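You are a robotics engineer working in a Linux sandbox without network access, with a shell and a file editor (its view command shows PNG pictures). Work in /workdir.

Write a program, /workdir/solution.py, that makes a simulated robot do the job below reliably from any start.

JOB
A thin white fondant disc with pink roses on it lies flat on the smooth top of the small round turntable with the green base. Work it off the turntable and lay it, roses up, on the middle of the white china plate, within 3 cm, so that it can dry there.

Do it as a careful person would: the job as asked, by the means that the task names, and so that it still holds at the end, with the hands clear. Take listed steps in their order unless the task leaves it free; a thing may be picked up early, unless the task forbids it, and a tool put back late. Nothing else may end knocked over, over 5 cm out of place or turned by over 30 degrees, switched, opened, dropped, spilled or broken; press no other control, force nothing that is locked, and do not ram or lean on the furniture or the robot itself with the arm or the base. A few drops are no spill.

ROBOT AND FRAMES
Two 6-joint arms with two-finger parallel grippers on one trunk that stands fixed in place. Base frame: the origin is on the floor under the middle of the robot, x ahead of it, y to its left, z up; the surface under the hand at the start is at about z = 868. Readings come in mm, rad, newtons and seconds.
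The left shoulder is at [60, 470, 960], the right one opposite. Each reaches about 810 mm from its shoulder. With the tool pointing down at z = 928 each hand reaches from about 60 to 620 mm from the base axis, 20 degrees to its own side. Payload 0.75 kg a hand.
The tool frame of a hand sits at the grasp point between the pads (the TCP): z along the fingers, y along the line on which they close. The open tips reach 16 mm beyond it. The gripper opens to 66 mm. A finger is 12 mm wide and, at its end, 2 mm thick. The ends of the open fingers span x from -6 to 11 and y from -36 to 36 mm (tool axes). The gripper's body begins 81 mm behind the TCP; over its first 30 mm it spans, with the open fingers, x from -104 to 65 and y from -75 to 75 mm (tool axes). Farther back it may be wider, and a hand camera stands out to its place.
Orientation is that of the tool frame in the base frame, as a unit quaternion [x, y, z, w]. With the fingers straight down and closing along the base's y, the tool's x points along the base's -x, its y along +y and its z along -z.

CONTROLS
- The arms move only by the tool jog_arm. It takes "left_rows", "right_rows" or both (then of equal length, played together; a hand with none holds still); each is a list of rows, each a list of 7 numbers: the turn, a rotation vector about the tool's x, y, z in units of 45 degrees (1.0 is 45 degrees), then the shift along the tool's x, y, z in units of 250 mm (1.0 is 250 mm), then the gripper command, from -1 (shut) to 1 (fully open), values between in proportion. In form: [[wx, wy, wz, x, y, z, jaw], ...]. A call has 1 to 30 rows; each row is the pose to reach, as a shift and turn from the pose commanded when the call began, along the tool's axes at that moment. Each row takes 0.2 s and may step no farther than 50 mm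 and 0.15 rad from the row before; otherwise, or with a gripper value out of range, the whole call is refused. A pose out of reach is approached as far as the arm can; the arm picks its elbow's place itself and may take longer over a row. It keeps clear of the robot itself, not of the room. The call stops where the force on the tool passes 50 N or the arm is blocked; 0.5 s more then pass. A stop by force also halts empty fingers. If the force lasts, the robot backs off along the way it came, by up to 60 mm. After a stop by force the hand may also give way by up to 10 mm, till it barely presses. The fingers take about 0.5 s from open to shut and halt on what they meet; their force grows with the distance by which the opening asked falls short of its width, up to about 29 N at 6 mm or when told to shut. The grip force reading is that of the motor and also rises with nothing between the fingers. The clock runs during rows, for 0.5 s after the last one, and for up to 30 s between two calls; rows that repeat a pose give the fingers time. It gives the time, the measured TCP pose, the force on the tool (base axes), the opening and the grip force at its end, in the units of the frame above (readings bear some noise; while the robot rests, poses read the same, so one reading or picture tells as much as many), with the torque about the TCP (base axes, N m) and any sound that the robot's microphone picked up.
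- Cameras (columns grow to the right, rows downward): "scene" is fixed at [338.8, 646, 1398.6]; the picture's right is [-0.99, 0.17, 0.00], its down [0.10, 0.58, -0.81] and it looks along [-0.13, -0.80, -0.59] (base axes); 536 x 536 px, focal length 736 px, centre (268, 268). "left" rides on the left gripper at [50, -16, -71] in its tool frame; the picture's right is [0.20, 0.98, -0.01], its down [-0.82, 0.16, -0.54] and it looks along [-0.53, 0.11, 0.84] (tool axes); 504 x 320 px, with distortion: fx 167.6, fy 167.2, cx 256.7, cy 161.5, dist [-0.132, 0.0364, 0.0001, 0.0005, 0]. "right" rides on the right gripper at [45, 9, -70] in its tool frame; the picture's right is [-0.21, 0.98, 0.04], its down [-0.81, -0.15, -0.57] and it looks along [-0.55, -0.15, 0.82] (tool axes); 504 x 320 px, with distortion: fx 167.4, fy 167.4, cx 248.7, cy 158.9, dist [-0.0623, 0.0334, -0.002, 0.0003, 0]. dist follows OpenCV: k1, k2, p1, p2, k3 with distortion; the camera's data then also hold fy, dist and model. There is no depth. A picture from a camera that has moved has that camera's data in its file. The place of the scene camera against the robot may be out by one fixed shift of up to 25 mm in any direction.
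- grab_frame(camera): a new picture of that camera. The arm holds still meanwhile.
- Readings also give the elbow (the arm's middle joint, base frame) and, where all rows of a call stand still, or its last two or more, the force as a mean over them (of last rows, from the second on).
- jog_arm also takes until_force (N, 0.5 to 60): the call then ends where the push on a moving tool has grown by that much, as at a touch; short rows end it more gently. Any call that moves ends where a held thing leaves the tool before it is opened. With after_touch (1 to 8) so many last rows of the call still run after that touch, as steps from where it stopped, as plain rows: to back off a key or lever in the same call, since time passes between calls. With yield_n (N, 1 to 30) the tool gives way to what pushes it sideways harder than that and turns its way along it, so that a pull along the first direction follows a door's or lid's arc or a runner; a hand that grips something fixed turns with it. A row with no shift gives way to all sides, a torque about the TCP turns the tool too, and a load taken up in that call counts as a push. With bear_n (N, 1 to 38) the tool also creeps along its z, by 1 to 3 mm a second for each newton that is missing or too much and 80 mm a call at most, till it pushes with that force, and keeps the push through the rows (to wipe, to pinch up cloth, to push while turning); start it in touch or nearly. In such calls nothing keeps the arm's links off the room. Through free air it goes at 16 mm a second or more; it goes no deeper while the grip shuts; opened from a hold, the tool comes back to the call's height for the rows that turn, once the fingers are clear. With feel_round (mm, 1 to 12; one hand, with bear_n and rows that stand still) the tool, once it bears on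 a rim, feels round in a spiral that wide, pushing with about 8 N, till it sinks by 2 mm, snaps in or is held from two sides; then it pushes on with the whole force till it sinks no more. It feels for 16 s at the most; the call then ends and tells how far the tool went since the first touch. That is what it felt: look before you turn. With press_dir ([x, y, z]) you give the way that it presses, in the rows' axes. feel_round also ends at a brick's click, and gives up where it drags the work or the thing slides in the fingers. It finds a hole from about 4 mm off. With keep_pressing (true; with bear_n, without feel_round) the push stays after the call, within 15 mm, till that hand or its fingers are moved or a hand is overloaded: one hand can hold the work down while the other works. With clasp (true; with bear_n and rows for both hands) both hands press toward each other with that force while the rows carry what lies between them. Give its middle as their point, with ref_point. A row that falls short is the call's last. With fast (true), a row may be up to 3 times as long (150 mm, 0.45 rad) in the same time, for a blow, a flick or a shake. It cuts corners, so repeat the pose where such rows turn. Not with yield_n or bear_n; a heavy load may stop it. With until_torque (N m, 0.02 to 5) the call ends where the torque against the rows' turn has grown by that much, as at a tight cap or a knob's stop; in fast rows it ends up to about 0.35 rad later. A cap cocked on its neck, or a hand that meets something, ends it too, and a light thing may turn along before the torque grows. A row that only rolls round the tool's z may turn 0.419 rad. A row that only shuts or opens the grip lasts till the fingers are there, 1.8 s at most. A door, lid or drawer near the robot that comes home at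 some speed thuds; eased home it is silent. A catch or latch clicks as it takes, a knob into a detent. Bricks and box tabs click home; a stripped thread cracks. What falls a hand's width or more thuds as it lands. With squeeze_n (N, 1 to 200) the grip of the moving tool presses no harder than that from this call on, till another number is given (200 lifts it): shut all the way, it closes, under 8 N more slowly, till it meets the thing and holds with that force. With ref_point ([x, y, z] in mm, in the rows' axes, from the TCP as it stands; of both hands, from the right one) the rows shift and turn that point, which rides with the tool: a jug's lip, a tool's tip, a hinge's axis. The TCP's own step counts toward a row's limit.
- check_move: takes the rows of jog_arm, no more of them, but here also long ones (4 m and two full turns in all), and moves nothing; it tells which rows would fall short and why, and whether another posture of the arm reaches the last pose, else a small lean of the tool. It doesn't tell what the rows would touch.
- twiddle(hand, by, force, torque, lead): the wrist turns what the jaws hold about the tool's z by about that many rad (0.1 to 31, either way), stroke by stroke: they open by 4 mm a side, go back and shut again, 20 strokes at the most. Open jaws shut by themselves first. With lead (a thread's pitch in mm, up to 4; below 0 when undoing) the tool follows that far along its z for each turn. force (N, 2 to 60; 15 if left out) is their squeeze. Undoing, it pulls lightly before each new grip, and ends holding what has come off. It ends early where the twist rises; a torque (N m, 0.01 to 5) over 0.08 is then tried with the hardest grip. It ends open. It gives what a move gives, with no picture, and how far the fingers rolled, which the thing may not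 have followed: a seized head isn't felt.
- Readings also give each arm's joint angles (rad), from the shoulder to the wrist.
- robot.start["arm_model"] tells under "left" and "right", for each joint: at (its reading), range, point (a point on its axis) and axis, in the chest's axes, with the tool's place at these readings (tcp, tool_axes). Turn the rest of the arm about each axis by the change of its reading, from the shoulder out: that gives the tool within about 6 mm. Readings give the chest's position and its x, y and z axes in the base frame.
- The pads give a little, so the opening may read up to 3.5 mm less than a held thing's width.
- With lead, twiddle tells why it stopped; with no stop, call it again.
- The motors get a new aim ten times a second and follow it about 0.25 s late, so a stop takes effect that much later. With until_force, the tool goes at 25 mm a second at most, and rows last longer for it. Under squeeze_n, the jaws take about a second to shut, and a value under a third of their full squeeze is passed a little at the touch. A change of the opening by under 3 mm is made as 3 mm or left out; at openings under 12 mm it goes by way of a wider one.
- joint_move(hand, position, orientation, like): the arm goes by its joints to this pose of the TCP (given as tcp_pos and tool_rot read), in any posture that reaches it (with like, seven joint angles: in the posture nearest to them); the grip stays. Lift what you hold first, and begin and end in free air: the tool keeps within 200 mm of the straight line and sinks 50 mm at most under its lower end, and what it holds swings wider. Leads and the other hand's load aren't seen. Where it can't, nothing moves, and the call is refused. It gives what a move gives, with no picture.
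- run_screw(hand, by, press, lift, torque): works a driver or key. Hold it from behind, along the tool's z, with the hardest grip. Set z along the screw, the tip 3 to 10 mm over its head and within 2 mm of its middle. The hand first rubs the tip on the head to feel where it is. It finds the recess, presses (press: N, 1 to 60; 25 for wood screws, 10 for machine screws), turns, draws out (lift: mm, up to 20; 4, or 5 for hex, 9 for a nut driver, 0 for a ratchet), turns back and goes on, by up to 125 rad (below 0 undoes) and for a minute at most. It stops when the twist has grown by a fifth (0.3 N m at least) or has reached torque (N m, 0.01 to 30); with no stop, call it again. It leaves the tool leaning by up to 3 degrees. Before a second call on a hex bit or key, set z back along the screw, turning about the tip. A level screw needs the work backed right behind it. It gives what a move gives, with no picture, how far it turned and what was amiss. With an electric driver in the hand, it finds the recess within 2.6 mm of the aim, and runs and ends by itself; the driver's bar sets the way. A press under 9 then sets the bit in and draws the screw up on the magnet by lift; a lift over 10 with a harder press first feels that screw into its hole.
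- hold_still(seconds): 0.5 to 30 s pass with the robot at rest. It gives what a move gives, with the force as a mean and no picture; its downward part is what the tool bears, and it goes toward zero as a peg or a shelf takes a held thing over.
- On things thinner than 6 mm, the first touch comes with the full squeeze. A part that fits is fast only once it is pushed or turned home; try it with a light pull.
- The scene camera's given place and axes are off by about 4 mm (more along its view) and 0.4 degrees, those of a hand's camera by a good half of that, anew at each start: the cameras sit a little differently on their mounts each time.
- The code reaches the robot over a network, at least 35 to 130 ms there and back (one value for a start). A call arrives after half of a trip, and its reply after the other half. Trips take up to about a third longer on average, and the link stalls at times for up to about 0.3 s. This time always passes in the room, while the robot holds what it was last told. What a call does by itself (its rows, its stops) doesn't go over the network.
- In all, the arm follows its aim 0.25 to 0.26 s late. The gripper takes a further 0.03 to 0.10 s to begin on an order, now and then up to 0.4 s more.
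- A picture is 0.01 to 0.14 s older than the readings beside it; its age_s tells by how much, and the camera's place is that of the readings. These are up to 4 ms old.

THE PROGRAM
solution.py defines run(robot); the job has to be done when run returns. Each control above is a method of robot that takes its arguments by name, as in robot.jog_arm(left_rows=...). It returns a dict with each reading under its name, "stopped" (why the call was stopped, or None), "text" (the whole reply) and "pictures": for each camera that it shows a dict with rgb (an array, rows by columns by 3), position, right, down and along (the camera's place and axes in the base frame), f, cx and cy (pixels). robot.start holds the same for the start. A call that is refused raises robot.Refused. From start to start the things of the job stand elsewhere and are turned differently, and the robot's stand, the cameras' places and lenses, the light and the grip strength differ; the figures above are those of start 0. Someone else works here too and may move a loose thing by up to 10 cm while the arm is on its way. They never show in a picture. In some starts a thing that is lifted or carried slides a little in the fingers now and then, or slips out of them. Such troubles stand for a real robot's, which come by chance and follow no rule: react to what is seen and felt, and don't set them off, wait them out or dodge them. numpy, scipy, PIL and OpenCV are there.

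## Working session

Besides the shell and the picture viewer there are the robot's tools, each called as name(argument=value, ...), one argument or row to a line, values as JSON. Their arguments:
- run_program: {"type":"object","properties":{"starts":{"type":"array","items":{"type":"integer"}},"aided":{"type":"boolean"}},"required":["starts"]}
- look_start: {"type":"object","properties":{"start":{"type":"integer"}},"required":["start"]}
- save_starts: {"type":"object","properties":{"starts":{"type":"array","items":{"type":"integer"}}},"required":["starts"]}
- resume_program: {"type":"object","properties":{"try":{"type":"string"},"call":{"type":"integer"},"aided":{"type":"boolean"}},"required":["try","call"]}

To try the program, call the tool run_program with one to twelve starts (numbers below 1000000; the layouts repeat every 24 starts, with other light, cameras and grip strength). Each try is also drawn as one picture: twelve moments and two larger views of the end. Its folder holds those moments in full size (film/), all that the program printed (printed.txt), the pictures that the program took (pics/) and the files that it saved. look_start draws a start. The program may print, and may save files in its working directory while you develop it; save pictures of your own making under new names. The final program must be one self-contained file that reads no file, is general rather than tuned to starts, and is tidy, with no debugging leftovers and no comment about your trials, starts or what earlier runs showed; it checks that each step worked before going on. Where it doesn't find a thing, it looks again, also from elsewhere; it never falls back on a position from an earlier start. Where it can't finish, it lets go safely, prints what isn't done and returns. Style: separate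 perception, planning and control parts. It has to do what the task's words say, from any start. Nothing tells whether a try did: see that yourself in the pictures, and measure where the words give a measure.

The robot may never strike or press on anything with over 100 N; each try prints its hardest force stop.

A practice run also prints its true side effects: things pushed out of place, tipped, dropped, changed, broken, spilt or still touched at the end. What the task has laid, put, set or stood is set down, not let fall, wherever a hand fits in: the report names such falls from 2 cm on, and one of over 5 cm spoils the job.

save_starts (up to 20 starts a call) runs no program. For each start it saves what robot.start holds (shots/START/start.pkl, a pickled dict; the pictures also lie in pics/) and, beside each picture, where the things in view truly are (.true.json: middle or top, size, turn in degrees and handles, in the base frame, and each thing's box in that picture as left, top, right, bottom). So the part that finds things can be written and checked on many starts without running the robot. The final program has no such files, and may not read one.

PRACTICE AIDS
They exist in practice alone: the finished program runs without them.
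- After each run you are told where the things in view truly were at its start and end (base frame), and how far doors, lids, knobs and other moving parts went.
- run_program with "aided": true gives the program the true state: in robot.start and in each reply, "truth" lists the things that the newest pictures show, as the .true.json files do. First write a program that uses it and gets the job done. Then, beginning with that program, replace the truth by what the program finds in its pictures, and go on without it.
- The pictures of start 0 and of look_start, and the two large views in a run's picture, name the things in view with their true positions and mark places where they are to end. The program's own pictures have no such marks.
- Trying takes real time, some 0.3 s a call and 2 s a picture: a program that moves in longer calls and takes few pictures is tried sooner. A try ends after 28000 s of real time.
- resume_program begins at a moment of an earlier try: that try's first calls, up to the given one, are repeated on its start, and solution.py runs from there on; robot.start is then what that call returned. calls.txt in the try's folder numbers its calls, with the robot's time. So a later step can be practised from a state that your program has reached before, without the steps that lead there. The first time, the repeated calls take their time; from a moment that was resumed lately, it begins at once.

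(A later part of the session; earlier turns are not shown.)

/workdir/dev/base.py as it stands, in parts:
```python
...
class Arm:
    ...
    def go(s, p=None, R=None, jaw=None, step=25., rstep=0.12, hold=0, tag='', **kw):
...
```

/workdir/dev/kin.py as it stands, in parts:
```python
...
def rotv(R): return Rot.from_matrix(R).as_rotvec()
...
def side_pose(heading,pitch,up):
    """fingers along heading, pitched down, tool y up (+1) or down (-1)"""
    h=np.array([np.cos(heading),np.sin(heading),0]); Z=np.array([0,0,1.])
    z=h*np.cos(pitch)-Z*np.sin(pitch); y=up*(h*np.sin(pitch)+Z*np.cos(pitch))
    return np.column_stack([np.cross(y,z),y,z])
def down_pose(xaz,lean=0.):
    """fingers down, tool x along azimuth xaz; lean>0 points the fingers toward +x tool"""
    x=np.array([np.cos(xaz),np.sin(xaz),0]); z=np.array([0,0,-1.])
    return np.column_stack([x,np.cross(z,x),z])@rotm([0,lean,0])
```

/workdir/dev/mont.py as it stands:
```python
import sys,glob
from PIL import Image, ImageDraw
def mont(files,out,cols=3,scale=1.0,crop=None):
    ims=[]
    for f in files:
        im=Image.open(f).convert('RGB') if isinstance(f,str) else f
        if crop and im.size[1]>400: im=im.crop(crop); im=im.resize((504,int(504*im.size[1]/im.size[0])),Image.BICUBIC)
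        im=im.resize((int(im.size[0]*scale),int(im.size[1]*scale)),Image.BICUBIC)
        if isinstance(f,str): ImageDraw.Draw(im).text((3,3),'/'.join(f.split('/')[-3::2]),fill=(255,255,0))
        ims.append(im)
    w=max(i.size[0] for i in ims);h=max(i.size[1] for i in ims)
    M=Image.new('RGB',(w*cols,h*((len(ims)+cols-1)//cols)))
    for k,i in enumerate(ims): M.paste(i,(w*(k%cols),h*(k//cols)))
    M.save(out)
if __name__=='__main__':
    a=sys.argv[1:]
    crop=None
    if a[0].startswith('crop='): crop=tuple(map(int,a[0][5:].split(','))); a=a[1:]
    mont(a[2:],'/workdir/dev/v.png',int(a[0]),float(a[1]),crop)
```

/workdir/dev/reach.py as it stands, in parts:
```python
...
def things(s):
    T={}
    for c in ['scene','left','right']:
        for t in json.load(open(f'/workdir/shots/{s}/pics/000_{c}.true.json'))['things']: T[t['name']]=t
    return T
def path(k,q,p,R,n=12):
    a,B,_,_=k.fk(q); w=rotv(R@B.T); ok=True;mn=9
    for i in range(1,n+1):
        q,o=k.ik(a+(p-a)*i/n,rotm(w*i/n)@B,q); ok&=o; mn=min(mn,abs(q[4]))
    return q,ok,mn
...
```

View /workdir/dev/v.png

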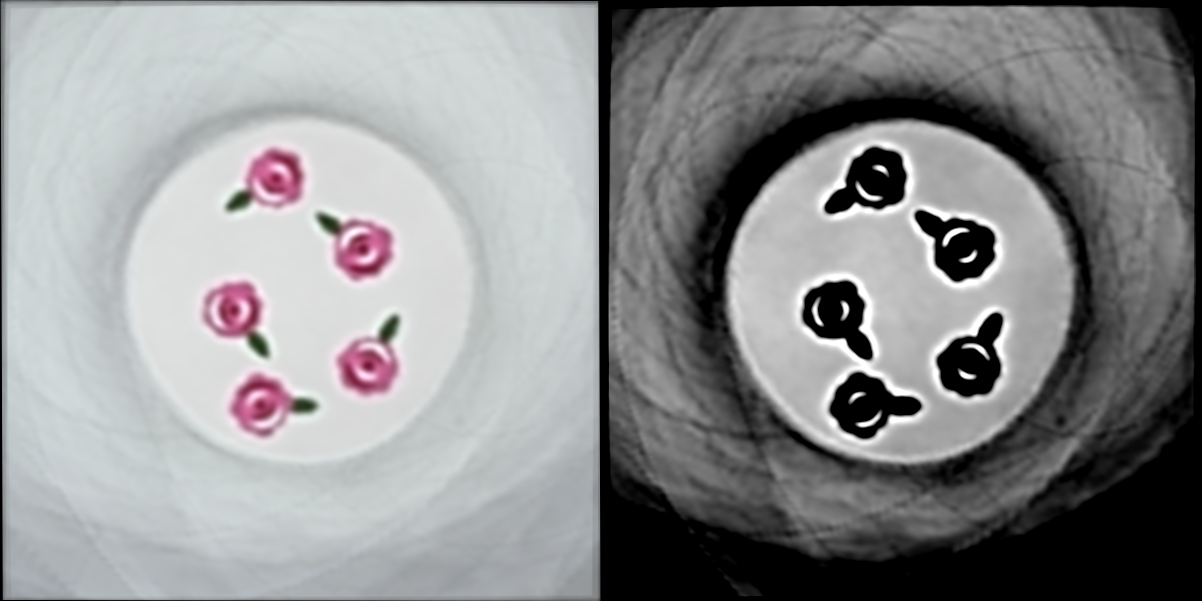

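```bash
cd /workdir; mkdir -p src; cat > src/00_head.py <<'E'
"""Move a fondant disc from an icing turntable to the middle of a china plate.

The fingertips rake the disc until it stands out over the turntable's rim. The hand
then takes it by its faces, carries it low to the plate and lets it down far edge first.

Parts: geometry, perception (marks and rims in pictures), estimation (one fit of
the things' places and of the cameras' errors), planning (kinematics and hand
poses), control (slack-compensated arm moves) and the job's steps.
Units: mm, rad, N; places are in the base frame unless said otherwise.
"""
import itertools

import cv2
import numpy as np
from scipy import ndimage
from scipy.spatial.transform import Rotation

# ---------------------------------------------------------------------------
# What the things and the hand look like
# ---------------------------------------------------------------------------

# Middles of the painted roses and of their leaves, in disc radii, seen from above.
ROSES = np.array([[-0.127, 0.633], [0.361, 0.230], [-0.365, -0.103],
                  [0.383, -0.434], [-0.216, -0.635]])
LEAVES = np.array([[-0.335, 0.503], [0.165, 0.383], [-0.222, -0.303],
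                   [0.508, -0.213], [0.035, -0.639]])
MARKS = np.vstack([ROSES, LEAVES])
ROSE_RADIUS = 0.165

UP = np.array([0.0, 0.0, 1.0])


# ---------------------------------------------------------------------------
# Geometry
# ---------------------------------------------------------------------------

def turn(vector):
    """Rotation matrix of a rotation vector."""
    x, y, z = vector
    angle = np.sqrt(x * x + y * y + z * z)
    if angle < 1e-12:
        return np.eye(3)
    k = np.array([[0, -z, y], [z, 0, -x], [-y, x, 0]]) / angle
    return np.eye(3) + np.sin(angle) * k + (1 - np.cos(angle)) * (k @ k)


def turn_vector(matrix):
    return Rotation.from_matrix(matrix).as_rotvec()


def along(heading):
    """Level unit vector of a heading."""
    return np.array([np.cos(heading), np.sin(heading), 0.0])


def heading_of(vector):
    return float(np.arctan2(vector[1], vector[0]))


def wrapped(angle):
    return (angle + np.pi) % (2 * np.pi) - np.pi


def length(vectors):
    return np.linalg.norm(vectors, axis=-1)


def unit(vectors):
    return vectors / np.maximum(length(vectors), 1e-9)[..., None]


def level(vector):
    return np.array([vector[0], vector[1], 0.0])


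def circle(centre, radius, angles):
    return centre + radius * np.stack([np.cos(angles), np.sin(angles), 0 * angles], -1)


E
cat > src/10_perc.py <<'E'
# ---------------------------------------------------------------------------
# Perception
# ---------------------------------------------------------------------------

class Picture:
    """A picture, its lens, and the best known place and axes of its camera."""

    def __init__(self, data):
        self.rgb = np.asarray(data["rgb"], np.float32)
        self.place = np.array(data["position"], float)
        self.axes = Rotation.from_matrix(
            np.column_stack([data["right"], data["down"], data["along"]])).as_matrix()
        self.focal = np.array([data["f"], data.get("fy") or data["f"]], float)
        self.middle = np.array([data["cx"], data["cy"]], float)
        dist = data.get("dist")
        self.dist = np.zeros(5) if dist is None else np.array(dist, float)
        self.size = np.array(self.rgb.shape[1::-1])

    def lens(self, points):
        """Pixels of points given in the camera's axes."""
        depth = np.maximum(points[..., 2], 0.2 * length(points))
        x, y = points[..., 0] / depth, points[..., 1] / depth
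        k1, k2, p1, p2, k3 = self.dist
        r2 = x * x + y * y
        gain = 1 + r2 * (k1 + r2 * (k2 + r2 * k3))
        return np.stack([x * gain + 2 * p1 * x * y + p2 * (r2 + 2 * x * x),
                         y * gain + p1 * (r2 + 2 * y * y) + 2 * p2 * x * y],
                        -1) * self.focal + self.middle

    def project(self, points):
        return self.lens((points - self.place) @ self.axes)

    def shows(self, points, margin=1.0):
        """Which points lie within the picture's frame."""
        seen = (points - self.place) @ self.axes
        pixels = self.lens(seen)
        inside = np.all((pixels >= margin) & (pixels <= self.size - 1 - margin), -1)
        return inside & (seen[..., 2] > 0.48 * length(seen))

    def rays(self, pixels):
        matrix = np.array([[self.focal[0], 0, self.middle[0]],
                           [0, self.focal[1], self.middle[1]], [0, 0, 1]])
        flat = cv2.undistortPointsIter(np.array(pixels, float).reshape(-1, 1, 2), matrix,
                                       self.dist, None, None, (3, 40, 1e-6)).reshape(-1, 2)
        return unit(np.column_stack([flat, np.ones(len(flat))])) @ self.axes.T

    def on_level(self, pixels, height):
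        """Where the rays through pixels meet the level plane at that height."""
        rays = self.rays(pixels)
        return self.place + rays * ((height - self.place[2]) / np.minimum(rays[:, 2:], -1e-3))

    def sample(self, pixels, image=None):
        pixels = np.asarray(pixels, np.float32)
        return cv2.remap(self.rgb if image is None else image, pixels[..., 0], pixels[..., 1],
                         cv2.INTER_LINEAR, borderMode=cv2.BORDER_REPLICATE)


def pinkness(rgb):
    """Red over green, against the picture's colour cast: roses high, leaves below zero."""
    ratio = np.log((rgb[..., 0] + 25) / (rgb[..., 1] + 25))
    light = rgb.mean(-1)
    return ratio - np.median(ratio[light >= np.percentile(light, 75)])


def pink_blobs(picture, height):
    """Middles and radii of the roundish pink patches, as they would lie at that height."""
    pink = cv2.GaussianBlur(pinkness(picture.rgb), (0, 0), 0.6)
    blobs = []
    for threshold in (0.3, 0.16, 0.08):
        outlines, _ = cv2.findContours((pink > threshold).astype(np.uint8),
                                       cv2.RETR_LIST, cv2.CHAIN_APPROX_NONE)
        for outline in outlines:
            if not 4 <= len(outline) <= 400 or cv2.contourArea(outline, True) > 0:
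                continue
            corners = outline[:, 0, None] + 0.5 * np.array([[1, 0], [-1, 0], [0, 1], [0, -1]])
            hull = cv2.convexHull(corners.reshape(-1, 2).astype(np.float32))[:, 0]
            if picture.rays(hull)[:, 2].max() > -0.05:
                continue
            moments = cv2.moments(picture.on_level(hull, height)[:, :2].astype(np.float32))
            area = moments["m00"]
            if area <= 0 or (moments["mu20"] + moments["mu02"]) * 2 * np.pi > 1.5 * area ** 2:
                continue
            middle = np.array([moments["m10"], moments["m01"]]) / area
            if all(length(middle - other[:2]) > other[2] for other in blobs):
                blobs.append(np.append(middle, np.sqrt(area / np.pi)))
    return np.array(blobs).reshape(-1, 3)


def disc_axes(radius, yaw):
    """The two axes, a radius long, of a level disc's painted face."""
    return radius * np.array([along(yaw), along(yaw + np.pi / 2)])


def find_disc(picture, height, radii):
    """Search the picture for the roses of a level disc at that height.

    Returns (middle, radius, yaw) of the best match with a radius within radii, or None.
    """
    blobs = pink_blobs(picture, height)
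    blobs = blobs[(blobs[:, 2] > 0.4 * ROSE_RADIUS * radii[0])
                  & (blobs[:, 2] < 2.0 * ROSE_RADIUS * radii[1])]
    spots = blobs[:, 0] + 1j * blobs[:, 1]
    roses = ROSES[:, 0] + 1j * ROSES[:, 1]
    matches = {}
    for a, b in itertools.combinations(range(len(spots)), 2):
        if abs(spots[a] - spots[b]) > 1.4 * radii[1]:
            continue
        for i, j in itertools.permutations(range(len(roses)), 2):
            factor = (spots[a] - spots[b]) / (roses[i] - roses[j])
            if not radii[0] <= abs(factor) <= radii[1]:
                continue
            misses = np.abs((spots[a] + factor * (roses - roses[i]))[:, None] - spots)
            hit = np.flatnonzero(misses.min(1) < 0.15 * abs(factor))
            partner = misses.argmin(1)[hit]
            matches[tuple(hit), tuple(partner)] = np.polyfit(roses[hit], spots[partner], 1)
    best, best_score = None, 1.0
    for factor, middle in matches.values():
        guess = np.array([middle.real, middle.imag, height]), abs(factor), np.angle(factor)
        score = pattern_score(picture, guess[0], disc_axes(*guess[1:]))
        if score > best_score:
            best, best_score = guess, score
    return best


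class Face:
    """The disc's painted face as a picture shows it, drawn flat, with its white as 1."""

    def __init__(self, picture, middle, axes, cells):
        steps = np.linspace(-1, 1, cells)
        self.grid = np.stack(np.meshgrid(steps, steps), -1)
        self.cell_area = (steps[1] - steps[0]) ** 2
        points = middle + self.grid @ axes
        self.to_mark = length(self.grid[None] - MARKS[:, None, None])
        self.shown = picture.shows(points)
        self.blank = ((self.to_mark[:5].min(0) > 1.4 * ROSE_RADIUS) & (length(self.grid) < 0.92)
                      & (self.to_mark[5:].min(0) > 0.17))
        rgb = picture.sample(picture.project(points))
        whites = rgb[self.blank & self.shown]
        if len(whites) < 10:
            whites = np.full((1, 3), 255.0)
        light = whites.mean(1)
        self.white = np.median(whites[light >= 0.7 * np.percentile(light, 90)], 0) + 1
        self.rgb = rgb / self.white
        self.pink = self.rgb[..., 0] - self.rgb[..., 1]
        self.hidden = ~self.shown | (self.blank & (self.rgb.max(-1) < 0.5))


def pattern_score(picture, middle, axes):
    """About how many roses with their leaves show where a disc so placed would have them."""
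    face = Face(picture, middle, axes, 40)
    clear = ~ndimage.binary_dilation(face.hidden, iterations=3)
    if (clear & face.blank).sum() < 60 or face.white.mean() < 35:
        return 0.0
    score = -25 * np.abs(face.pink[clear & face.blank]).mean()
    for rose, leaf in zip(face.to_mark[:5] < 0.8 * ROSE_RADIUS, face.to_mark[5:] < 0.09):
        if clear[rose].mean() < 0.6 or face.rgb[rose][:, 0].mean() < 0.4:
            continue
        score += 0.6 * np.clip((face.pink[rose].mean() - 0.06) / 0.06, -2, 1)
        if clear[leaf].all():
            score += 0.5 * np.clip((0.85 - face.rgb[leaf][:, 0].min()) / 0.12, -1, 1)
    return score


def measure_marks(picture, middle, axes):
    """Numbers and pixels of the roses and leaves that show whole, near where they are expected."""
    face = Face(picture, middle, axes, 130)
    numbers, places = [], []
    for number, distance in enumerate(face.to_mark):
        is_rose = number < len(ROSES)
        reach, area = (0.28, np.pi * ROSE_RADIUS ** 2) if is_rose else (0.18, 0.015)
        outline = picture.project(middle + (MARKS[number] + [[0, 0], [0.1, 0], [0, 0.1]]) @ axes)
        sharpness = np.linalg.svd(outline[1:] - outline[0], compute_uv=False)[1]
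        strength = face.pink if is_rose else 1 - face.rgb[..., 0] - 3 * np.maximum(face.pink - 0.1, 0)
        peak = np.percentile(strength[distance < 0.5 * reach], 75 if is_rose else 85)
        if peak < (0.08 if is_rose else 0.25) or sharpness < (0.6 if is_rose else 2.5):
            continue
        labels, count = ndimage.label((strength > 0.5 * peak) & (distance < reach))
        patch = labels == 1 + np.argmax(np.bincount(labels.ravel(), minlength=count + 1)[1:])
        if face.hidden[ndimage.binary_dilation(patch, iterations=3)].any():
            continue
        moments = cv2.moments(cv2.convexHull(face.grid[patch].astype(np.float32)))
        if not 0.65 * area < moments["m00"] < 2.0 * area:
            continue
        numbers.append(number)
        places.append([moments["m10"] / moments["m00"], moments["m01"] / moments["m00"]])
    return np.array(numbers, int), picture.project(middle + np.reshape(places, (-1, 2)) @ axes)


def measure_rim(picture, centre, radius, angles, window, line=False):
    """Look across a circle's image, within window pixels, for a step in colour or a dark line.

    Returns the angles at which one shows, its pixels there, and the outward normals.
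    """
    points = circle(centre, radius, angles)
    shown = picture.shows(points, margin=window + 3)
    angles, pixels = angles[shown], picture.project(points[shown])
    if not len(angles):
        return angles, pixels, pixels
    tangents = unit(picture.project(circle(centre, radius, angles + 0.01)) - pixels)
    normals = np.column_stack([-tangents[:, 1], tangents[:, 0]])
    offsets = np.arange(-window - 3, window + 3.01, 0.25)
    profiles = picture.sample(pixels[:, None] + offsets[:, None] * normals[:, None])
    light = profiles.mean(-1)
    white = np.percentile(light[:, :8].mean(1), 80) + 1
    if line:
        response = ndimage.gaussian_filter1d(light - light.mean(1, keepdims=True), 4, axis=1, order=2) * 16
        floor = 0.006 * white
    else:
        response = length(ndimage.gaussian_filter1d(profiles, 3, axis=1, order=1)) * 4 / np.sqrt(3)
        floor = 0.02 * white
    response = response[:, 12:-12]
    best = response.argmax(1)
    good = ((response.max(1) > floor) & (best > 0) & (best < response.shape[1] - 1)
            & (light.min(1) > (0.6 if line else 0.2) * white) & (light[:, :8].mean(1) > 0.6 * white))
    found = pixels + offsets[12 + best][:, None] * normals
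    return angles[good], found[good], normals[good]


E
cat > dev/lib.py <<'E'
import glob,sys,pickle,json
sys.path.insert(0,'/workdir/dev')
src=''.join(open(f).read() for f in sorted(glob.glob('/workdir/src/*.py')))
open('/workdir/dev/_all.py','w').write(src)
from _all import *
from reach import things
from mont import mont
from PIL import Image
np.set_printoptions(precision=1,suppress=True,linewidth=200)
def thing(r,n):
    for t in r.get('truth') or []:
        if t['name']==n: return t
def draw(pic,sets,k=2):
    im=cv2.resize(pic.rgb.astype(np.uint8),None,fx=k,fy=k,interpolation=cv2.INTER_CUBIC)
    for pts,col in sets:
        for p in np.reshape(pts,(-1,2)):
            if np.abs(p).max()<3000: cv2.circle(im,tuple(((p+.5)*k*16-8).astype(int)),20,col,-1,cv2.LINE_AA,4)
    return Image.fromarray(im)
E
cat > dev/t_find.py <<'E'
from lib import *
import time
for s in sorted(int(p.split('/')[-1]) for p in glob.glob('/workdir/shots/*')):
    d=pickle.load(open(f'/workdir/shots/{s}/start.pkl','rb'));T=things(s);t=T['pink rose topper']
    o=[]
    for c in ('scene','right','left'):
        p=Picture(d['pictures'][c]);t0=time.time()
        g=find_disc(p,t['foot_top_z'][1],(20,55))
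        if g is None: o.append(f'{c} -');continue
        n,px=measure_marks(p,g[0],disc_axes(*g[1:]))
        o.append(f"{c} {(g[0]-t['centre'])[:2]} r{g[1]/t['size'][0]*2:.2f} y{np.degrees(wrapped(g[2]-np.radians(t['yaw']))):.0f} sc{pattern_score(p,g[0],disc_axes(*g[1:])):.1f} n{len(n)} {time.time()-t0:.1f}s")
    print(s,' | '.join(o))
E
cd dev; python3 t_find.py
```

```text
0 scene [ 2.5 21.2] r0.97 y-2 sc5.4 n5 0.2s | right [0.5 3.8] r1.01 y-2 sc5.4 n9 0.2s | left [-31.5   1.5] r0.97 y-2 sc5.3 n5 0.6s
1 scene [15.2  1.2] r0.99 y-0 sc5.4 n5 0.2s | right [-0.8 -8.7] r1.00 y-2 sc5.3 n5 0.3s | left [-6.7  8.6] r0.97 y-1 sc5.3 n6 0.2s
2 scene [14.2 -3. ] r1.00 y-1 sc5.4 n5 4.7s | right [-9.  -0.1] r0.99 y5 sc4.4 n5 3.5s | left -
3 scene [ 8.2 -0.3] r0.99 y-0 sc5.3 n5 1.1s | right [-9.6  8.5] r1.01 y-2 sc5.2 n5 0.7s | left [-1.4 -5.4] r0.99 y-2 sc5.1 n5 0.2s
4 scene [-1.9  8.7] r0.97 y-1 sc5.4 n5 0.2s | right [-9.2 -8.7] r0.93 y0 sc5.3 n5 0.2s | left -
5 scene [-2.5  2.3] r0.97 y-3 sc5.1 n5 3.5s | right - | left -
6 scene [-8.8 -5.3] r0.99 y0 sc5.4 n5 1.8s | right [ -3.8 -11.6] r0.99 y0 sc3.1 n3 0.1s | left -
7 scene [19.1  7.5] r0.98 y-1 sc5.4 n5 0.4s | right [ -0.4 -15.5] r1.00 y-6 sc3.1 n2 0.2s | left [-178.3  172. ] r1.01 y-11 sc3.0 n0 0.5s
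8 scene [7.9 8.4] r0.97 y-1 sc5.3 n5 1.6s | right [ -78.4 -794.5] r0.69 y3 sc1.9 n0 0.7s | left [-236.9  326.8] r1.47 y-90 sc2.5 n0 2.0s
9 scene [-7.3 -3.3] r0.99 y0 sc5.4 n5 0.2s | right [-14.3   7.2] r1.00 y-4 sc5.3 n7 0.2s | left [-10.6  -3.5] r0.99 y-3 sc5.3 n5 0.3s
10 scene [-16.8  15. ] r0.96 y-1 sc5.4 n5 0.4s | right - | left [ -6.7 -16.6] r0.98 y-3 sc5.3 n5 0.2s
11 scene [-4.9 -8. ] r0.98 y-1 sc5.4 n5 5.1s | right [-27.8   7.3] r0.92 y-2 sc5.2 n5 1.2s | left [ 4.8 -4.3] r0.99 y-3 sc5.1 n5 0.2s
12 scene [9.2 0.1] r0.99 y-1 sc5.3 n5 7.4s | right [16.2 -6.3] r1.01 y-1 sc3.3 n5 0.2s | left [-11.4  -2.3] r0.98 y2 sc5.0 n5 0.4s
13 scene [ 7.5 -7.2] r1.01 y-2 sc5.3 n5 0.3s | right [ 7.7 -2.7] r1.03 y-2 sc3.8 n5 2.7s | left [-13.6 -25.5] r1.06 y-1 sc2.9 n5 0.4s
14 scene [  4.2 -15.8] r0.97 y-1 sc5.4 n6 1.7s | right [-20.7  15.4] r0.96 y0 sc3.8 n5 0.2s | left [-130.9  747.6] r1.16 y59 sc2.5 n0 0.6s
15 scene [3.7 8. ] r0.99 y-0 sc5.3 n5 22.8s | right [-1.3 12.2] r1.01 y-2 sc5.1 n5 1.1s | left [  3.6 -40.9] r1.10 y3 sc5.2 n5 0.2s
16 scene [-0.4  6.1] r0.97 y0 sc5.3 n5 0.2s | right [-5.4  5.8] r0.96 y-1 sc4.7 n3 0.2s | left -
17 scene [ 10.7 -11.7] r1.00 y-1 sc5.4 n6 0.2s | right [-15.7 -15.9] r0.96 y-6 sc5.3 n5 0.3s | left [12.6  2.2] r1.00 y-0 sc5.2 n5 0.2s
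18 scene [-6.8 -1.3] r1.00 y-1 sc5.3 n5 8.0s | right [-3.5 10.1] r1.02 y2 sc5.2 n5 0.4s | left [-174.   174.8] r1.33 y-87 sc1.5 n0 1.6s
19 scene [ 10.7 -17.4] r0.96 y-1 sc5.4 n5 0.1s | right [-9.7 -9.5] r0.95 y-0 sc4.8 n5 0.2s | left [-7.4  1.1] r1.00 y-4 sc4.5 n5 0.2s
20 scene [ 0.4 -1.6] r0.98 y-1 sc5.4 n5 1.9s | right [-2.1 -6.7] r0.99 y2 sc3.9 n5 1.0s | left [-14.4 -14.4] r1.05 y-2 sc5.2 n5 7.7s
21 scene [-0.4 -0.2] r0.99 y-1 sc5.3 n5 5.3s | right [-11.9   8.2] r0.98 y-4 sc4.3 n5 3.0s | left -
22 scene [ 0.4 17.2] r0.99 y-1 sc5.4 n5 0.3s | right [-12.8 -11.6] r0.96 y-2 sc2.2 n5 0.4s | left [-3.9 26.2] r0.91 y-1 sc3.3 n4 0.6s
23 scene [ 2.8 -5. ] r1.00 y-1 sc5.4 n5 0.6s | right [-19.7   0.1] r0.94 y-2 sc3.4 n5 0.5s | left -
```

```bash
cd /workdir/dev; cat > t_prof.py <<'E'
from lib import *
ims=[]
for f,box in (('runs/004_start0/pics/026_right.png',(180,0,340,180)),('runs/004_start14/pics/025_right.png',(170,0,330,180)),('runs/004_start11/pics/026_right.png',(170,0,330,180)),('shots/16/pics/000_scene.png',(45,215,205,395))):
    ims.append(Image.open('/workdir/'+f).crop(box).resize((480,540),Image.BICUBIC))
mont(ims,'v.png',4)
E
python3 t_prof.py; cat > t_pnp.py <<'E'
from lib import *
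from scipy.optimize import least_squares
def pnp(pic,T,rings=(),dbg=False):
    t=T['pink rose topper'];tt=T['turntable plate']
    R=np.hypot(*(np.array(tt['handles'][0])-tt['centre'])[:2]); R=T['icing turntable']['size'][0]*0.592 if 'icing turntable' in T else R
    top=t['centre'][2]-2.2;C=np.array([*tt['centre'][:2],top]); D=np.array([*t['centre'][:2],top+4.4]);r=t['size'][0]/2*0.99;yaw=np.radians(t['yaw'])
    g=find_disc(pic,D[2],(20,55))
    if g is None: return
    n,px=measure_marks(pic,g[0],disc_axes(*g[1:]))
    if len(n)<3: return
    p0,A0=pic.place.copy(),pic.axes.copy(); E=[]
    def setx(x): pic.place=p0+x[:3];pic.axes=turn(x[3:6])@A0
    def f(x):
        setx(x); o=[(pic.project(D+[x[6],x[7],0]+MARKS[n]@disc_axes(r*(1+x[9]),yaw+x[8]))-px).ravel()/0.3,x[:3]/30,x[3:6]/0.15,x[6:8]/0.5,x[8:9]/0.006,x[9:10]/0.01]
        for k,(a,q,nn) in E: o.append(((pic.project(circle(C,R*k,a))-q)*nn).sum(1)/0.5)
        return np.concatenate(o)
    x=np.zeros(10)
    for w in (8,4,2,2,0):
        s=least_squares(f,x,loss='cauchy',f_scale=2,x_scale=[1,1,1,.01,.01,.01,1,1,.01,.01]);x=s.x;setx(x)
        if not w: break
        n,px=measure_marks(pic,D+[x[6],x[7],0],disc_axes(r*(1+x[9]),yaw+x[8]))
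        an=np.linspace(0,2*np.pi,90,endpoint=False)
        far=((circle(C,R,an)-pic.place)*circle(0,1,an)).sum(1)>-8
        E=[(1,measure_rim(pic,C,R,an[far],w))]
        if w<5:
            for k in rings: E.append((k,measure_rim(pic,C,R*k,an[length((circle(C,R*k,an)-D)[:,:2])>r+8],w,True)))
    return x,p0,A0,C,R,D,r,n,px,E,s
if __name__=='__main__':
  for st in (0,3,11,14):
    L=pickle.load(open(f'/workdir/runs/004_start{st}/log.pkl','rb'))
    for tag,cam,r,rd in L:
        if cam=='scene' or tag not in ('mid','low'): continue
        pic=Picture(r['pictures'][cam]);T={t['name']:t for t in r['truth']}
        o=pnp(pic,T)
        if o is None: continue
        x,p0,A0,C,R,D,rr=o[:7]
        an=np.linspace(0,2*np.pi,180);ks=np.arange(0.1,1.05,0.004);P=np.array([circle(C,R*k,an) for k in ks])
        v=pic.sample(pic.project(P)).mean(-1); v[~pic.shows(P)|(length((P-D)[...,:2])<rr+8)]=np.nan
        d2=np.nanmedian(v[:-10]+v[10:]-2*v[5:-5],1); k2=ks[5:-5]
        print(st,tag,[round(float(k2[(k2>a)&(k2<b)][np.nanargmax(d2[(k2>a)&(k2<b)])]),3) if np.isfinite(d2[(k2>a)&(k2<b)]).any() else 0 for a,b in((.15,.4),(.4,.7),(.7,.9))],x[6:8],round(x[9],3))
E
python3 t_pnp.py 2>&1 | grep -v -i warn
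```

```text
  d2=np.nanmedian(v[:-10]+v[10:]-2*v[5:-5],1); k2=ks[5:-5]
0 mid [0.316, 0.568, 0.82] [-0.2 -0.2] 0.003
3 mid [0.3, 0.56, 0.816] [-0.7 -0.3] -0.015
3 low [0.304, 0.56, 0.816] [-0.6 -0.4] -0.012
11 mid [0.312, 0.564, 0.82] [1.1 0.1] -0.002
11 low [0.308, 0.564, 0.824] [-0.5 -3.5] -0.003
14 mid [0, 0.564, 0.82] [-0.  -0.8] 0.0
14 low [0, 0.564, 0.824] [-0.3 -0.5] 0.005Traceback (most recent call last):
  File "/workdir/dev/t_prof.py", line 4, in <module>
    ims.append(Image.open('/workdir/'+f).crop(box).resize((480,540),Image.BICUBIC))
               ~~~~~~~~~~^^^^^^^^^^^^^^^
    fp = builtins.open(filename, "rb")
FileNotFoundError: [Errno 2] No such file or directory: '/workdir/runs/004_start11/pics/026_right.png'
```

View /workdir/dev/v.png

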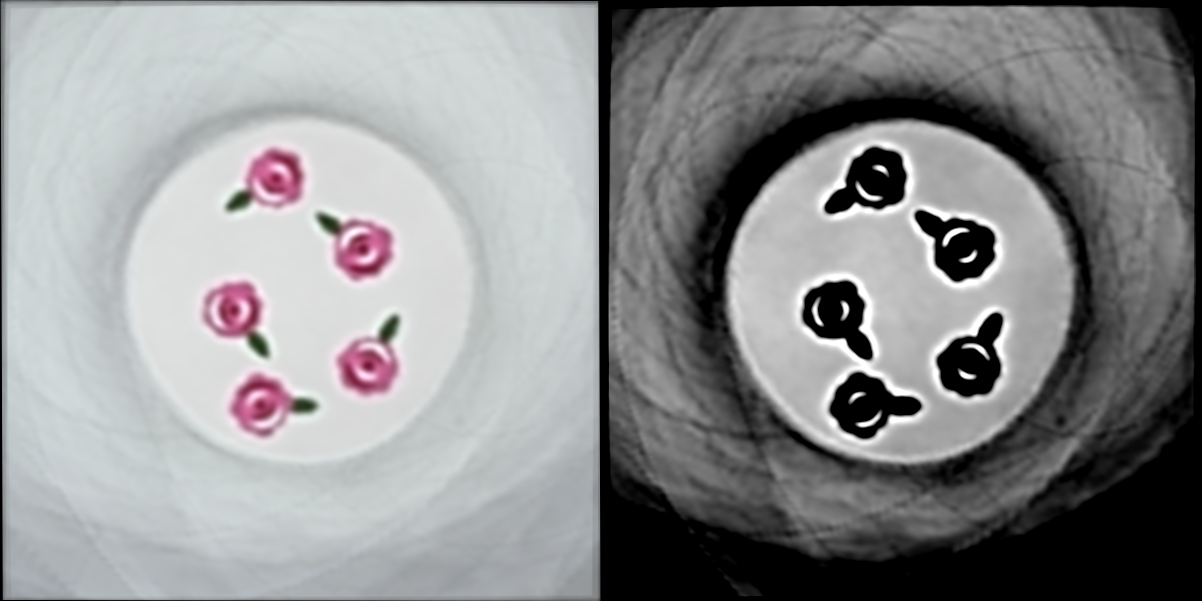

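```bash
cd /workdir/dev; cat > t_err.py <<'E'
from t_pnp import *
ims=[]
for st in (0,3,11,14,5):
    L=pickle.load(open(f'/workdir/runs/004_start{st}/log.pkl','rb'))
    for tag,cam,r,rd in L:
        if cam=='scene' or 'plate' in tag: continue
        pic=Picture(r['pictures'][cam]);T={t['name']:t for t in r['truth']}
        if 'pink rose topper' not in T or 'turntable plate' not in T: continue
        if tag=='side2' and st!=5: ims.append(draw(pic,[],3).crop((500,0,980,560)))
        o=pnp(pic,T,(0.308,0.564,0.82))
        if o is None: continue
        x,p0,A0,C,R,D,rr,n,px,E,s=o
        tcp=np.array(rd[cam+'_tcp_pos']); true=pic.place+turn(x[3:6])@(tcp-p0)
        Rt=Rotation.from_quat(rd[cam+'_tool_rot']).as_matrix()
        print(st,'%-6s'%tag,'dTCP',true-tcp,'drot',np.degrees(x[3:6]),'tool',np.degrees(Rt.T@x[3:6]),len(n),[len(e[1][0]) for e in E],'rms%.2f'%np.median(np.abs(s.fun)))
mont(ims,'v.png',4)
E
python3 t_err.py
```

```text
0 high   dTCP [ 2.8 -1.3 -6.1] drot [-1.3  0.4  0.9] tool [ 0.9  0.6 -1.2] 10 [68, 34, 49, 50] rms0.49
0 high2  dTCP [ 0.6  2.3 -3.1] drot [-1.7  0.3  0.7] tool [ 1.4  0.7 -1.1] 6 [53, 48, 53, 49] rms0.49
0 mid    dTCP [ 1.1  0.1 -4.5] drot [-1.8  0.   0.6] tool [ 1.5  0.5 -1. ] 4 [64, 47, 53, 57] rms0.50
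0 low4   dTCP [ 4.8 -1.1 -4.1] drot [-1.4  0.7  0.1] tool [ 1.1  1.  -0.4] 5 [41, 39, 17, 29] rms0.55
0 side1  dTCP [ 8.9 -2.4 -1.6] drot [-1.1 -0.5 -0.6] tool [ 0.2  1.2 -0.8] 4 [56, 38, 28, 41] rms0.47
0 side2  dTCP [10.3 -2.8  0.1] drot [-1.  -0.7 -0.3] tool [ 0.5  0.8 -0.8] 5 [56, 19, 30, 28] rms0.50
3 high   dTCP [ 6.9  0.6 -5.3] drot [-2.6 -1.8  3.5] tool [ 2.1 -1.1 -4.1] 5 [67, 26, 44, 58] rms0.49
3 high2  dTCP [ 7.2  1.7 -4.8] drot [-2.8 -1.4  3.7] tool [ 2.1 -0.7 -4.3] 7 [67, 26, 46, 53] rms0.48
3 mid    dTCP [ 7.   0.3 -3.9] drot [-2.5 -1.3  3.6] tool [ 1.7 -0.7 -4.2] 10 [88, 31, 54, 67] rms0.47
3 low    dTCP [ 6.3  0.8 -3.3] drot [-2.5 -1.   3.6] tool [ 1.7 -0.4 -4.2] 7 [68, 32, 53, 66] rms0.50
3 low2   dTCP [-140.2  -23.2   -1.9] drot [  7.3  16.9 146.5] tool [ -49.7   14.9 -138.2] 2 [11, 3, 6, 8] rms0.91
3 low3   dTCP [ 6.3  0.9 -3. ] drot [-2.6 -0.7  3.3] tool [ 1.8 -0.1 -3.8] 7 [49, 27, 34, 40] rms0.47
3 low4   dTCP [ 8.1  1.1 -3.3] drot [-2.5 -1.3  3.5] tool [ 1.9 -0.6 -4. ] 3 [37, 13, 15, 32] rms0.49
3 side1  dTCP [5.5 9.2 3. ] drot [-1.8 -2.3  3. ] tool [ 1.7 -1.5 -3.5] 5 [49, 25, 32, 30] rms0.47
3 side2  dTCP [5.8 9.9 2.6] drot [-1.8 -2.3  3.2] tool [ 1.7 -1.7 -3.6] 5 [58, 20, 25, 16] rms0.46
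11 high   dTCP [3.5 8.5 2.8] drot [-2.2 -5.2  2.4] tool [ 2.2 -4.5 -3.6] 5 [61, 48, 53, 55] rms0.49
11 high2  dTCP [3.  9.  2.1] drot [-2.8 -5.   2.4] tool [ 2.7 -4.1 -3.8] 8 [56, 49, 57, 51] rms0.50
11 mid    dTCP [0.8 9.8 3.7] drot [-2.5 -5.   2.2] tool [ 2.4 -4.2 -3.6] 7 [67, 48, 57, 56] rms0.50
11 low    dTCP [-0.4 10.2  3.9] drot [-2.5 -4.9  2.1] tool [ 2.4 -4.1 -3.4] 5 [61, 50, 55, 51] rms0.50
11 low3   dTCP [-0.7 12.3  3.7] drot [-3.  -4.7  2.6] tool [ 2.8 -3.8 -4. ] 6 [40, 28, 37, 50] rms0.55
11 low4   dTCP [ 0.7 12.9  3.6] drot [-2.5 -4.5  3.3] tool [ 2.  -3.8 -4.4] 7 [34, 59, 16, 24] rms0.51
11 side1  dTCP [-12.1  29.3   6.5] drot [ 0.5 -3.   6.4] tool [ 3.1 -5.3 -3.4] 6 [43, 67, 48, 24] rms0.50
11 side2  dTCP [-14.   30.1   6.7] drot [ 0.6 -2.2  6.9] tool [ 2.2 -6.  -3.4] 5 [42, 54, 37, 15] rms0.49
14 high   dTCP [-0.6 -0.3 -0.2] drot [-3.2 -2.1  0.2] tool [ 2.4 -2.8 -0.9] 8 [73, 0, 51, 77] rms0.46
14 high2  dTCP [0.6 3.2 0.5] drot [-3.7 -1.6 -0.2] tool [ 3.2 -2.5 -0.6] 9 [57, 0, 55, 64] rms0.45
14 mid    dTCP [0.1 0.5 1.5] drot [-3.4 -2.   0.3] tool [ 2.6 -2.8 -1. ] 8 [65, 0, 52, 67] rms0.49
14 low    dTCP [-0.6  1.5  2.9] drot [-3.5 -1.7  0.1] tool [ 2.8 -2.5 -0.9] 6 [57, 0, 58, 57] rms0.50
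14 low2   dTCP [-52.4  29.7  11. ] drot [ -0.5 -20.1   0.9] tool [ -4.9 -19.5   0.3] 0 [4, 0, 14, 7] rms0.68
14 low3   dTCP [2.2 1.1 2.5] drot [-3.1 -1.3  0.8] tool [ 2.4 -2.1 -1.4] 7 [43, 0, 42, 44] rms0.52
14 low4   dTCP [ 3.  -0.9  2.3] drot [-3.3 -1.6  1.6] tool [ 2.3 -2.4 -2.2] 5 [41, 0, 14, 49] rms0.44
14 side1  dTCP [2.7 5.7 7. ] drot [-1.  -2.4  2.3] tool [ 2.6 -1.8 -1.4] 5 [50, 0, 39, 52] rms0.48
14 side2  dTCP [2.5 3.8 8.1] drot [-1.  -2.7  3.9] tool [ 2.8 -3.2 -2.2] 5 [54, 0, 28, 44] rms0.37
5 high   dTCP [ 3.9  5.8 -1. ] drot [-0.8 -2.   1. ] tool [ 0.8 -1.7 -1.4] 8 [61, 45, 49, 45] rms0.49
5 high2  dTCP [ 5.   7.4 -0.9] drot [-0.8 -2.2  1.6] tool [ 0.6 -1.9 -2. ] 5 [48, 45, 59, 55] rms0.49
5 mid    dTCP [3.7 6.2 0.1] drot [-0.8 -2.2  2. ] tool [ 0.4 -1.9 -2.3] 6 [64, 45, 58, 58] rms0.51
5 low    dTCP [2.3 7.1 0.5] drot [-1.1 -2.1  2. ] tool [ 0.6 -1.8 -2.4] 7 [48, 0, 48, 60] rms0.49
5 low3   dTCP [2.  6.8 0.6] drot [-1.  -2.7  0.6] tool [ 1.3 -2.4 -1.2] 2 [30, 0, 26, 37] rms0.42
5 low4   dTCP [2.5 8.4 0.5] drot [-0.8 -2.6  2.8] tool [ 0.2 -2.4 -3. ] 5 [37, 0, 36, 40] rms0.50
5 side1  dTCP [-3.1 13.3 -1.3] drot [-0.4 -1.4  2.3] tool [ 1.3 -1.5 -1.8] 6 [31, 0, 23, 32] rms0.48
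5 side2  dTCP [-4.  13.1 -1. ] drot [-0.6 -0.8  3.8] tool [ 0.7 -2.9 -2.5] 6 [42, 0, 9, 9] rms0.35
```

View /workdir/dev/v.png

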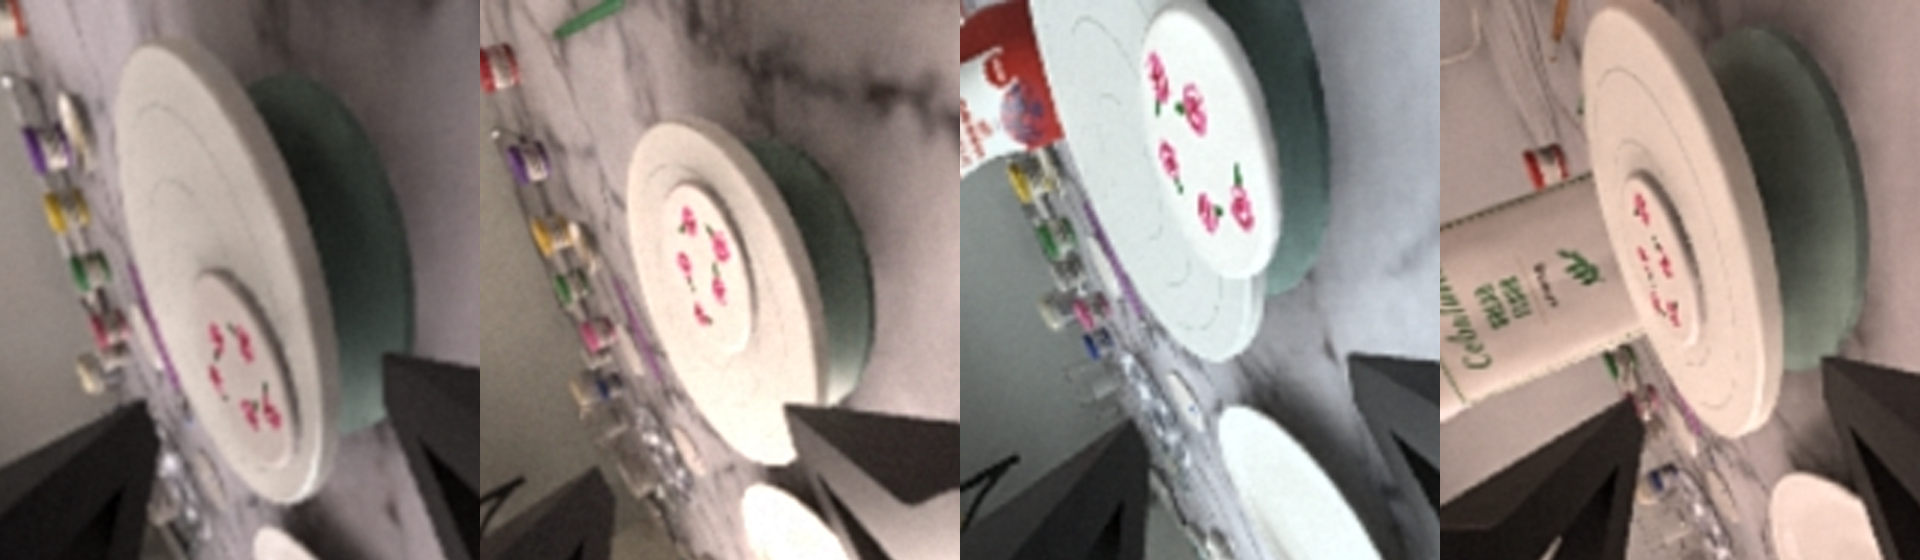

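```bash
cd /workdir/dev; cat > t_hand.py <<'E'
from lib import *
L=pickle.load(open('/workdir/runs/004_start5/log.pkl','rb'))
for tag,cam,r,rd in L[:10]:
    if cam!='scene': print(tag,(thing(r,'turntable plate') or {}).get('centre'),(thing(r,'pink rose topper')or{}).get('centre'))
ims=[]
for st,tg in ((0,'side2'),(0,'plate2'),(3,'side2'),(3,'plate2'),(11,'side2'),(11,'plate2'),(14,'side2'),(14,'plate2')):
    L=pickle.load(open(f'/workdir/runs/004_start{st}/log.pkl','rb'))
    for tag,cam,r,rd in L:
        if cam=='scene' and tag==tg:
            p=Picture(r['pictures']['scene']); R=Rotation.from_quat(rd['right_tool_rot']).as_matrix();t=np.array(rd['right_tcp_pos'])
            c=p.project(t-R[:,2]*70); p.rgb=255*(p.rgb/255)**0.55
            ims.append(draw(p,[],2).crop((int(c[0]*2-230),int(c[1]*2-230),int(c[0]*2+230),int(c[1]*2+230))))
mont(ims,'v.png',4)
E
python3 t_hand.py
```

```text
high [504.0, -92.0, 971.0] [525.0, -65.0, 979.0]
high2 [504.0, -92.0, 971.0] [525.0, -65.0, 979.0]
mid [504.0, -92.0, 971.0] [525.0, -65.0, 979.0]
low [504.0, -92.0, 971.0] [500.0, -82.0, 979.0]
low2 [504.0, -92.0, 971.0] [500.0, -82.0, 979.0]
low3 [468.0, -108.0, 971.0] [463.0, -99.0, 979.0]
low4 [432.0, -131.0, 971.0] [423.0, -125.0, 979.0]
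side1 [431.0, -132.0, 971.0] [421.0, -127.0, 979.0]
```

View /workdir/dev/v.png

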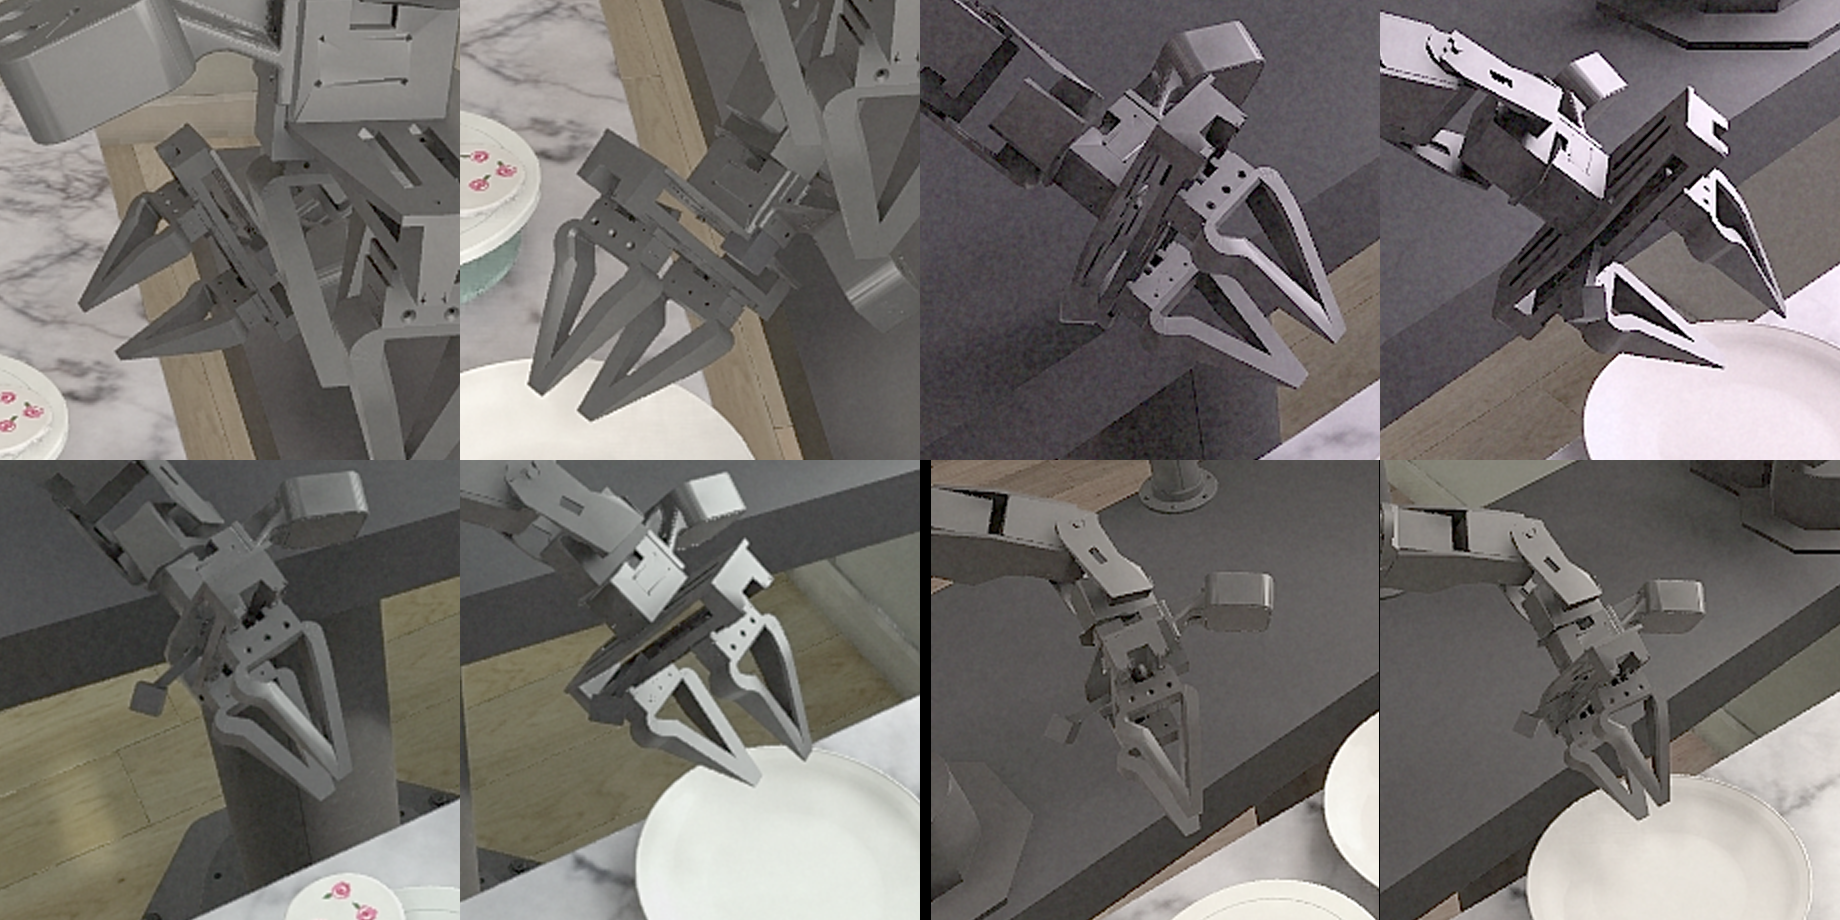

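```bash
cd /workdir/dev; cat > t_carve.py <<'E'
from lib import *
xs=np.arange(-45,35,.5);ys=np.arange(20,80,.5);zs=np.arange(-65,25,.5)
P=np.stack(np.meshgrid(xs,ys,zs,indexing='ij'),-1).astype(np.float32).reshape(len(xs),-1,3)
out=np.zeros(P.shape[:2]);n=np.zeros_like(out);pos=[]
for s in range(24):
    d=pickle.load(open(f'/workdir/shots/{s}/start.pkl','rb'))
    for c in ('left','right'):
        if s in (8,): continue
        p=Picture(d['pictures'][c]);R=Rotation.from_quat(d[c+'_tool_rot']).as_matrix();t=np.array(d[c+'_tcp_pos'])
        p.place=R.T@(p.place-t);p.axes=R.T@p.axes;pos.append(np.r_[p.place,np.degrees(np.arcsin(p.axes[:2,2])),c=='left'])
        g=p.rgb.mean(-1); m=(g>0.5*np.percentile(g,85)).astype(np.float32)
        for sg in (1,-1):
            Q=P*[1,sg,1]; v=p.shows(Q); out+=p.sample(p.project(Q),m)*v; n+=v
pos=np.array(pos)
for k in (0,1): print(pos[pos[:,5]==k].min(0),pos[pos[:,5]==k].max(0))
f=(out/np.maximum(n,1)).reshape(len(xs),len(ys),len(zs)); occ=(f<0.13)&(n.reshape(f.shape)>30)
for z in (18,17,16,15,14,12,10,5,0,-10,-20,-30,-40,-50,-60):
    o=occ[:,:,np.argmin(abs(zs-z))]
    if o.any(): i,j=np.nonzero(o); print(z,'x',xs[i.min()],xs[i.max()],'y',ys[j.min()],ys[j.max()])
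E
python3 t_carve.py; cd ..; cat dev/base.py dev/kin.py > solution.py; cat >> solution.py <<'E'
def run(robot):
    import sys
    sys.stdout=open('out.txt','w')
    a=Arm(robot,'right');b=Arm(robot,'left'); Arm.show=lambda s,t:0
    b.go([250,470,1150],step=40)
    def chk(poses):
        rows=[[float(v) for v in list(rotv(a.cR.T@R)/(np.pi/4))+list(a.cR.T@(np.array(p)-a.cp)/250)+[0.]] for p,R in poses]
        return robot.check_move(right_rows=rows)['text']
    def first(t):
        import re
        m=re.search(r'row (\d+): ([^;]*);',t); return (int(m.group(1)),m.group(2)) if m else None
    def scan(p0,p1,R,tag):
        P=[np.array(p0)+(np.array(p1)-p0)*i/27 for i in range(28)]
        t=chk([([350,-150,1000],R),(np.r_[P[0][:2],max(P[0][2],950)],R)]+[(p,R) for p in P]); f=first(t)
        print(tag,None if f is None else (P[max(f[0]-3,0)],f),t[:90])
    for hd in (0,30,60):
      for pt in (20,30,40):
        R=side_pose(np.radians(hd),np.radians(pt),-1)
        for z in (780,810,840): scan([335,-100,z],[200,-100,z],R,f'back hd{hd} pt{pt} z{z}')
    scan([250,-200,760],[115,-200,760],down_pose(np.pi),'downback760')
    scan([250,-200,810],[115,-200,810],down_pose(np.pi),'downback810')
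    scan([130,-200,890],[130,-200,809],down_pose(np.pi),'down')
    for y in (-100,-60,-30,0,40): scan([335,y,950],[200,y,950],side_pose(0,np.radians(30),-1),f'pole y{y}')
    for y in (-300,-350,-400): 
      for z in (900,1000): scan([380,y,z],[190,y,z],side_pose(-0.2,np.radians(30),-1),f'own y{y} z{z}')
E
```

```text
[ 46.2   5.5 -75.6 -40.4 -13.3   0. ] [ 55.4  17.4 -69.6 -29.9  -5.8   0. ]
[ 43.6 -19.7 -74.1 -39.4   4.3   1. ] [ 57.3  -8.  -68.2 -30.9  12.    1. ]
18 x -45.0 3.5 y 37.0 79.5
17 x -45.0 4.0 y 36.5 79.5
16 x -45.0 4.5 y 36.0 79.5
15 x -45.0 5.0 y 35.5 79.5
14 x -45.0 6.0 y 35.0 79.5
12 x -45.0 7.0 y 34.0 79.5
10 x -45.0 8.0 y 33.5 79.5
5 x -45.0 10.5 y 31.5 79.5
0 x -45.0 12.5 y 30.5 79.5
-10 x -45.0 17.0 y 28.5 79.5
-20 x -45.0 21.0 y 26.5 79.5
-30 x -45.0 24.5 y 25.5 79.5
-40 x -45.0 28.5 y 24.0 79.5
-50 x -45.0 32.5 y 23.0 79.5
-60 x -45.0 34.5 y 24.5 79.5
```

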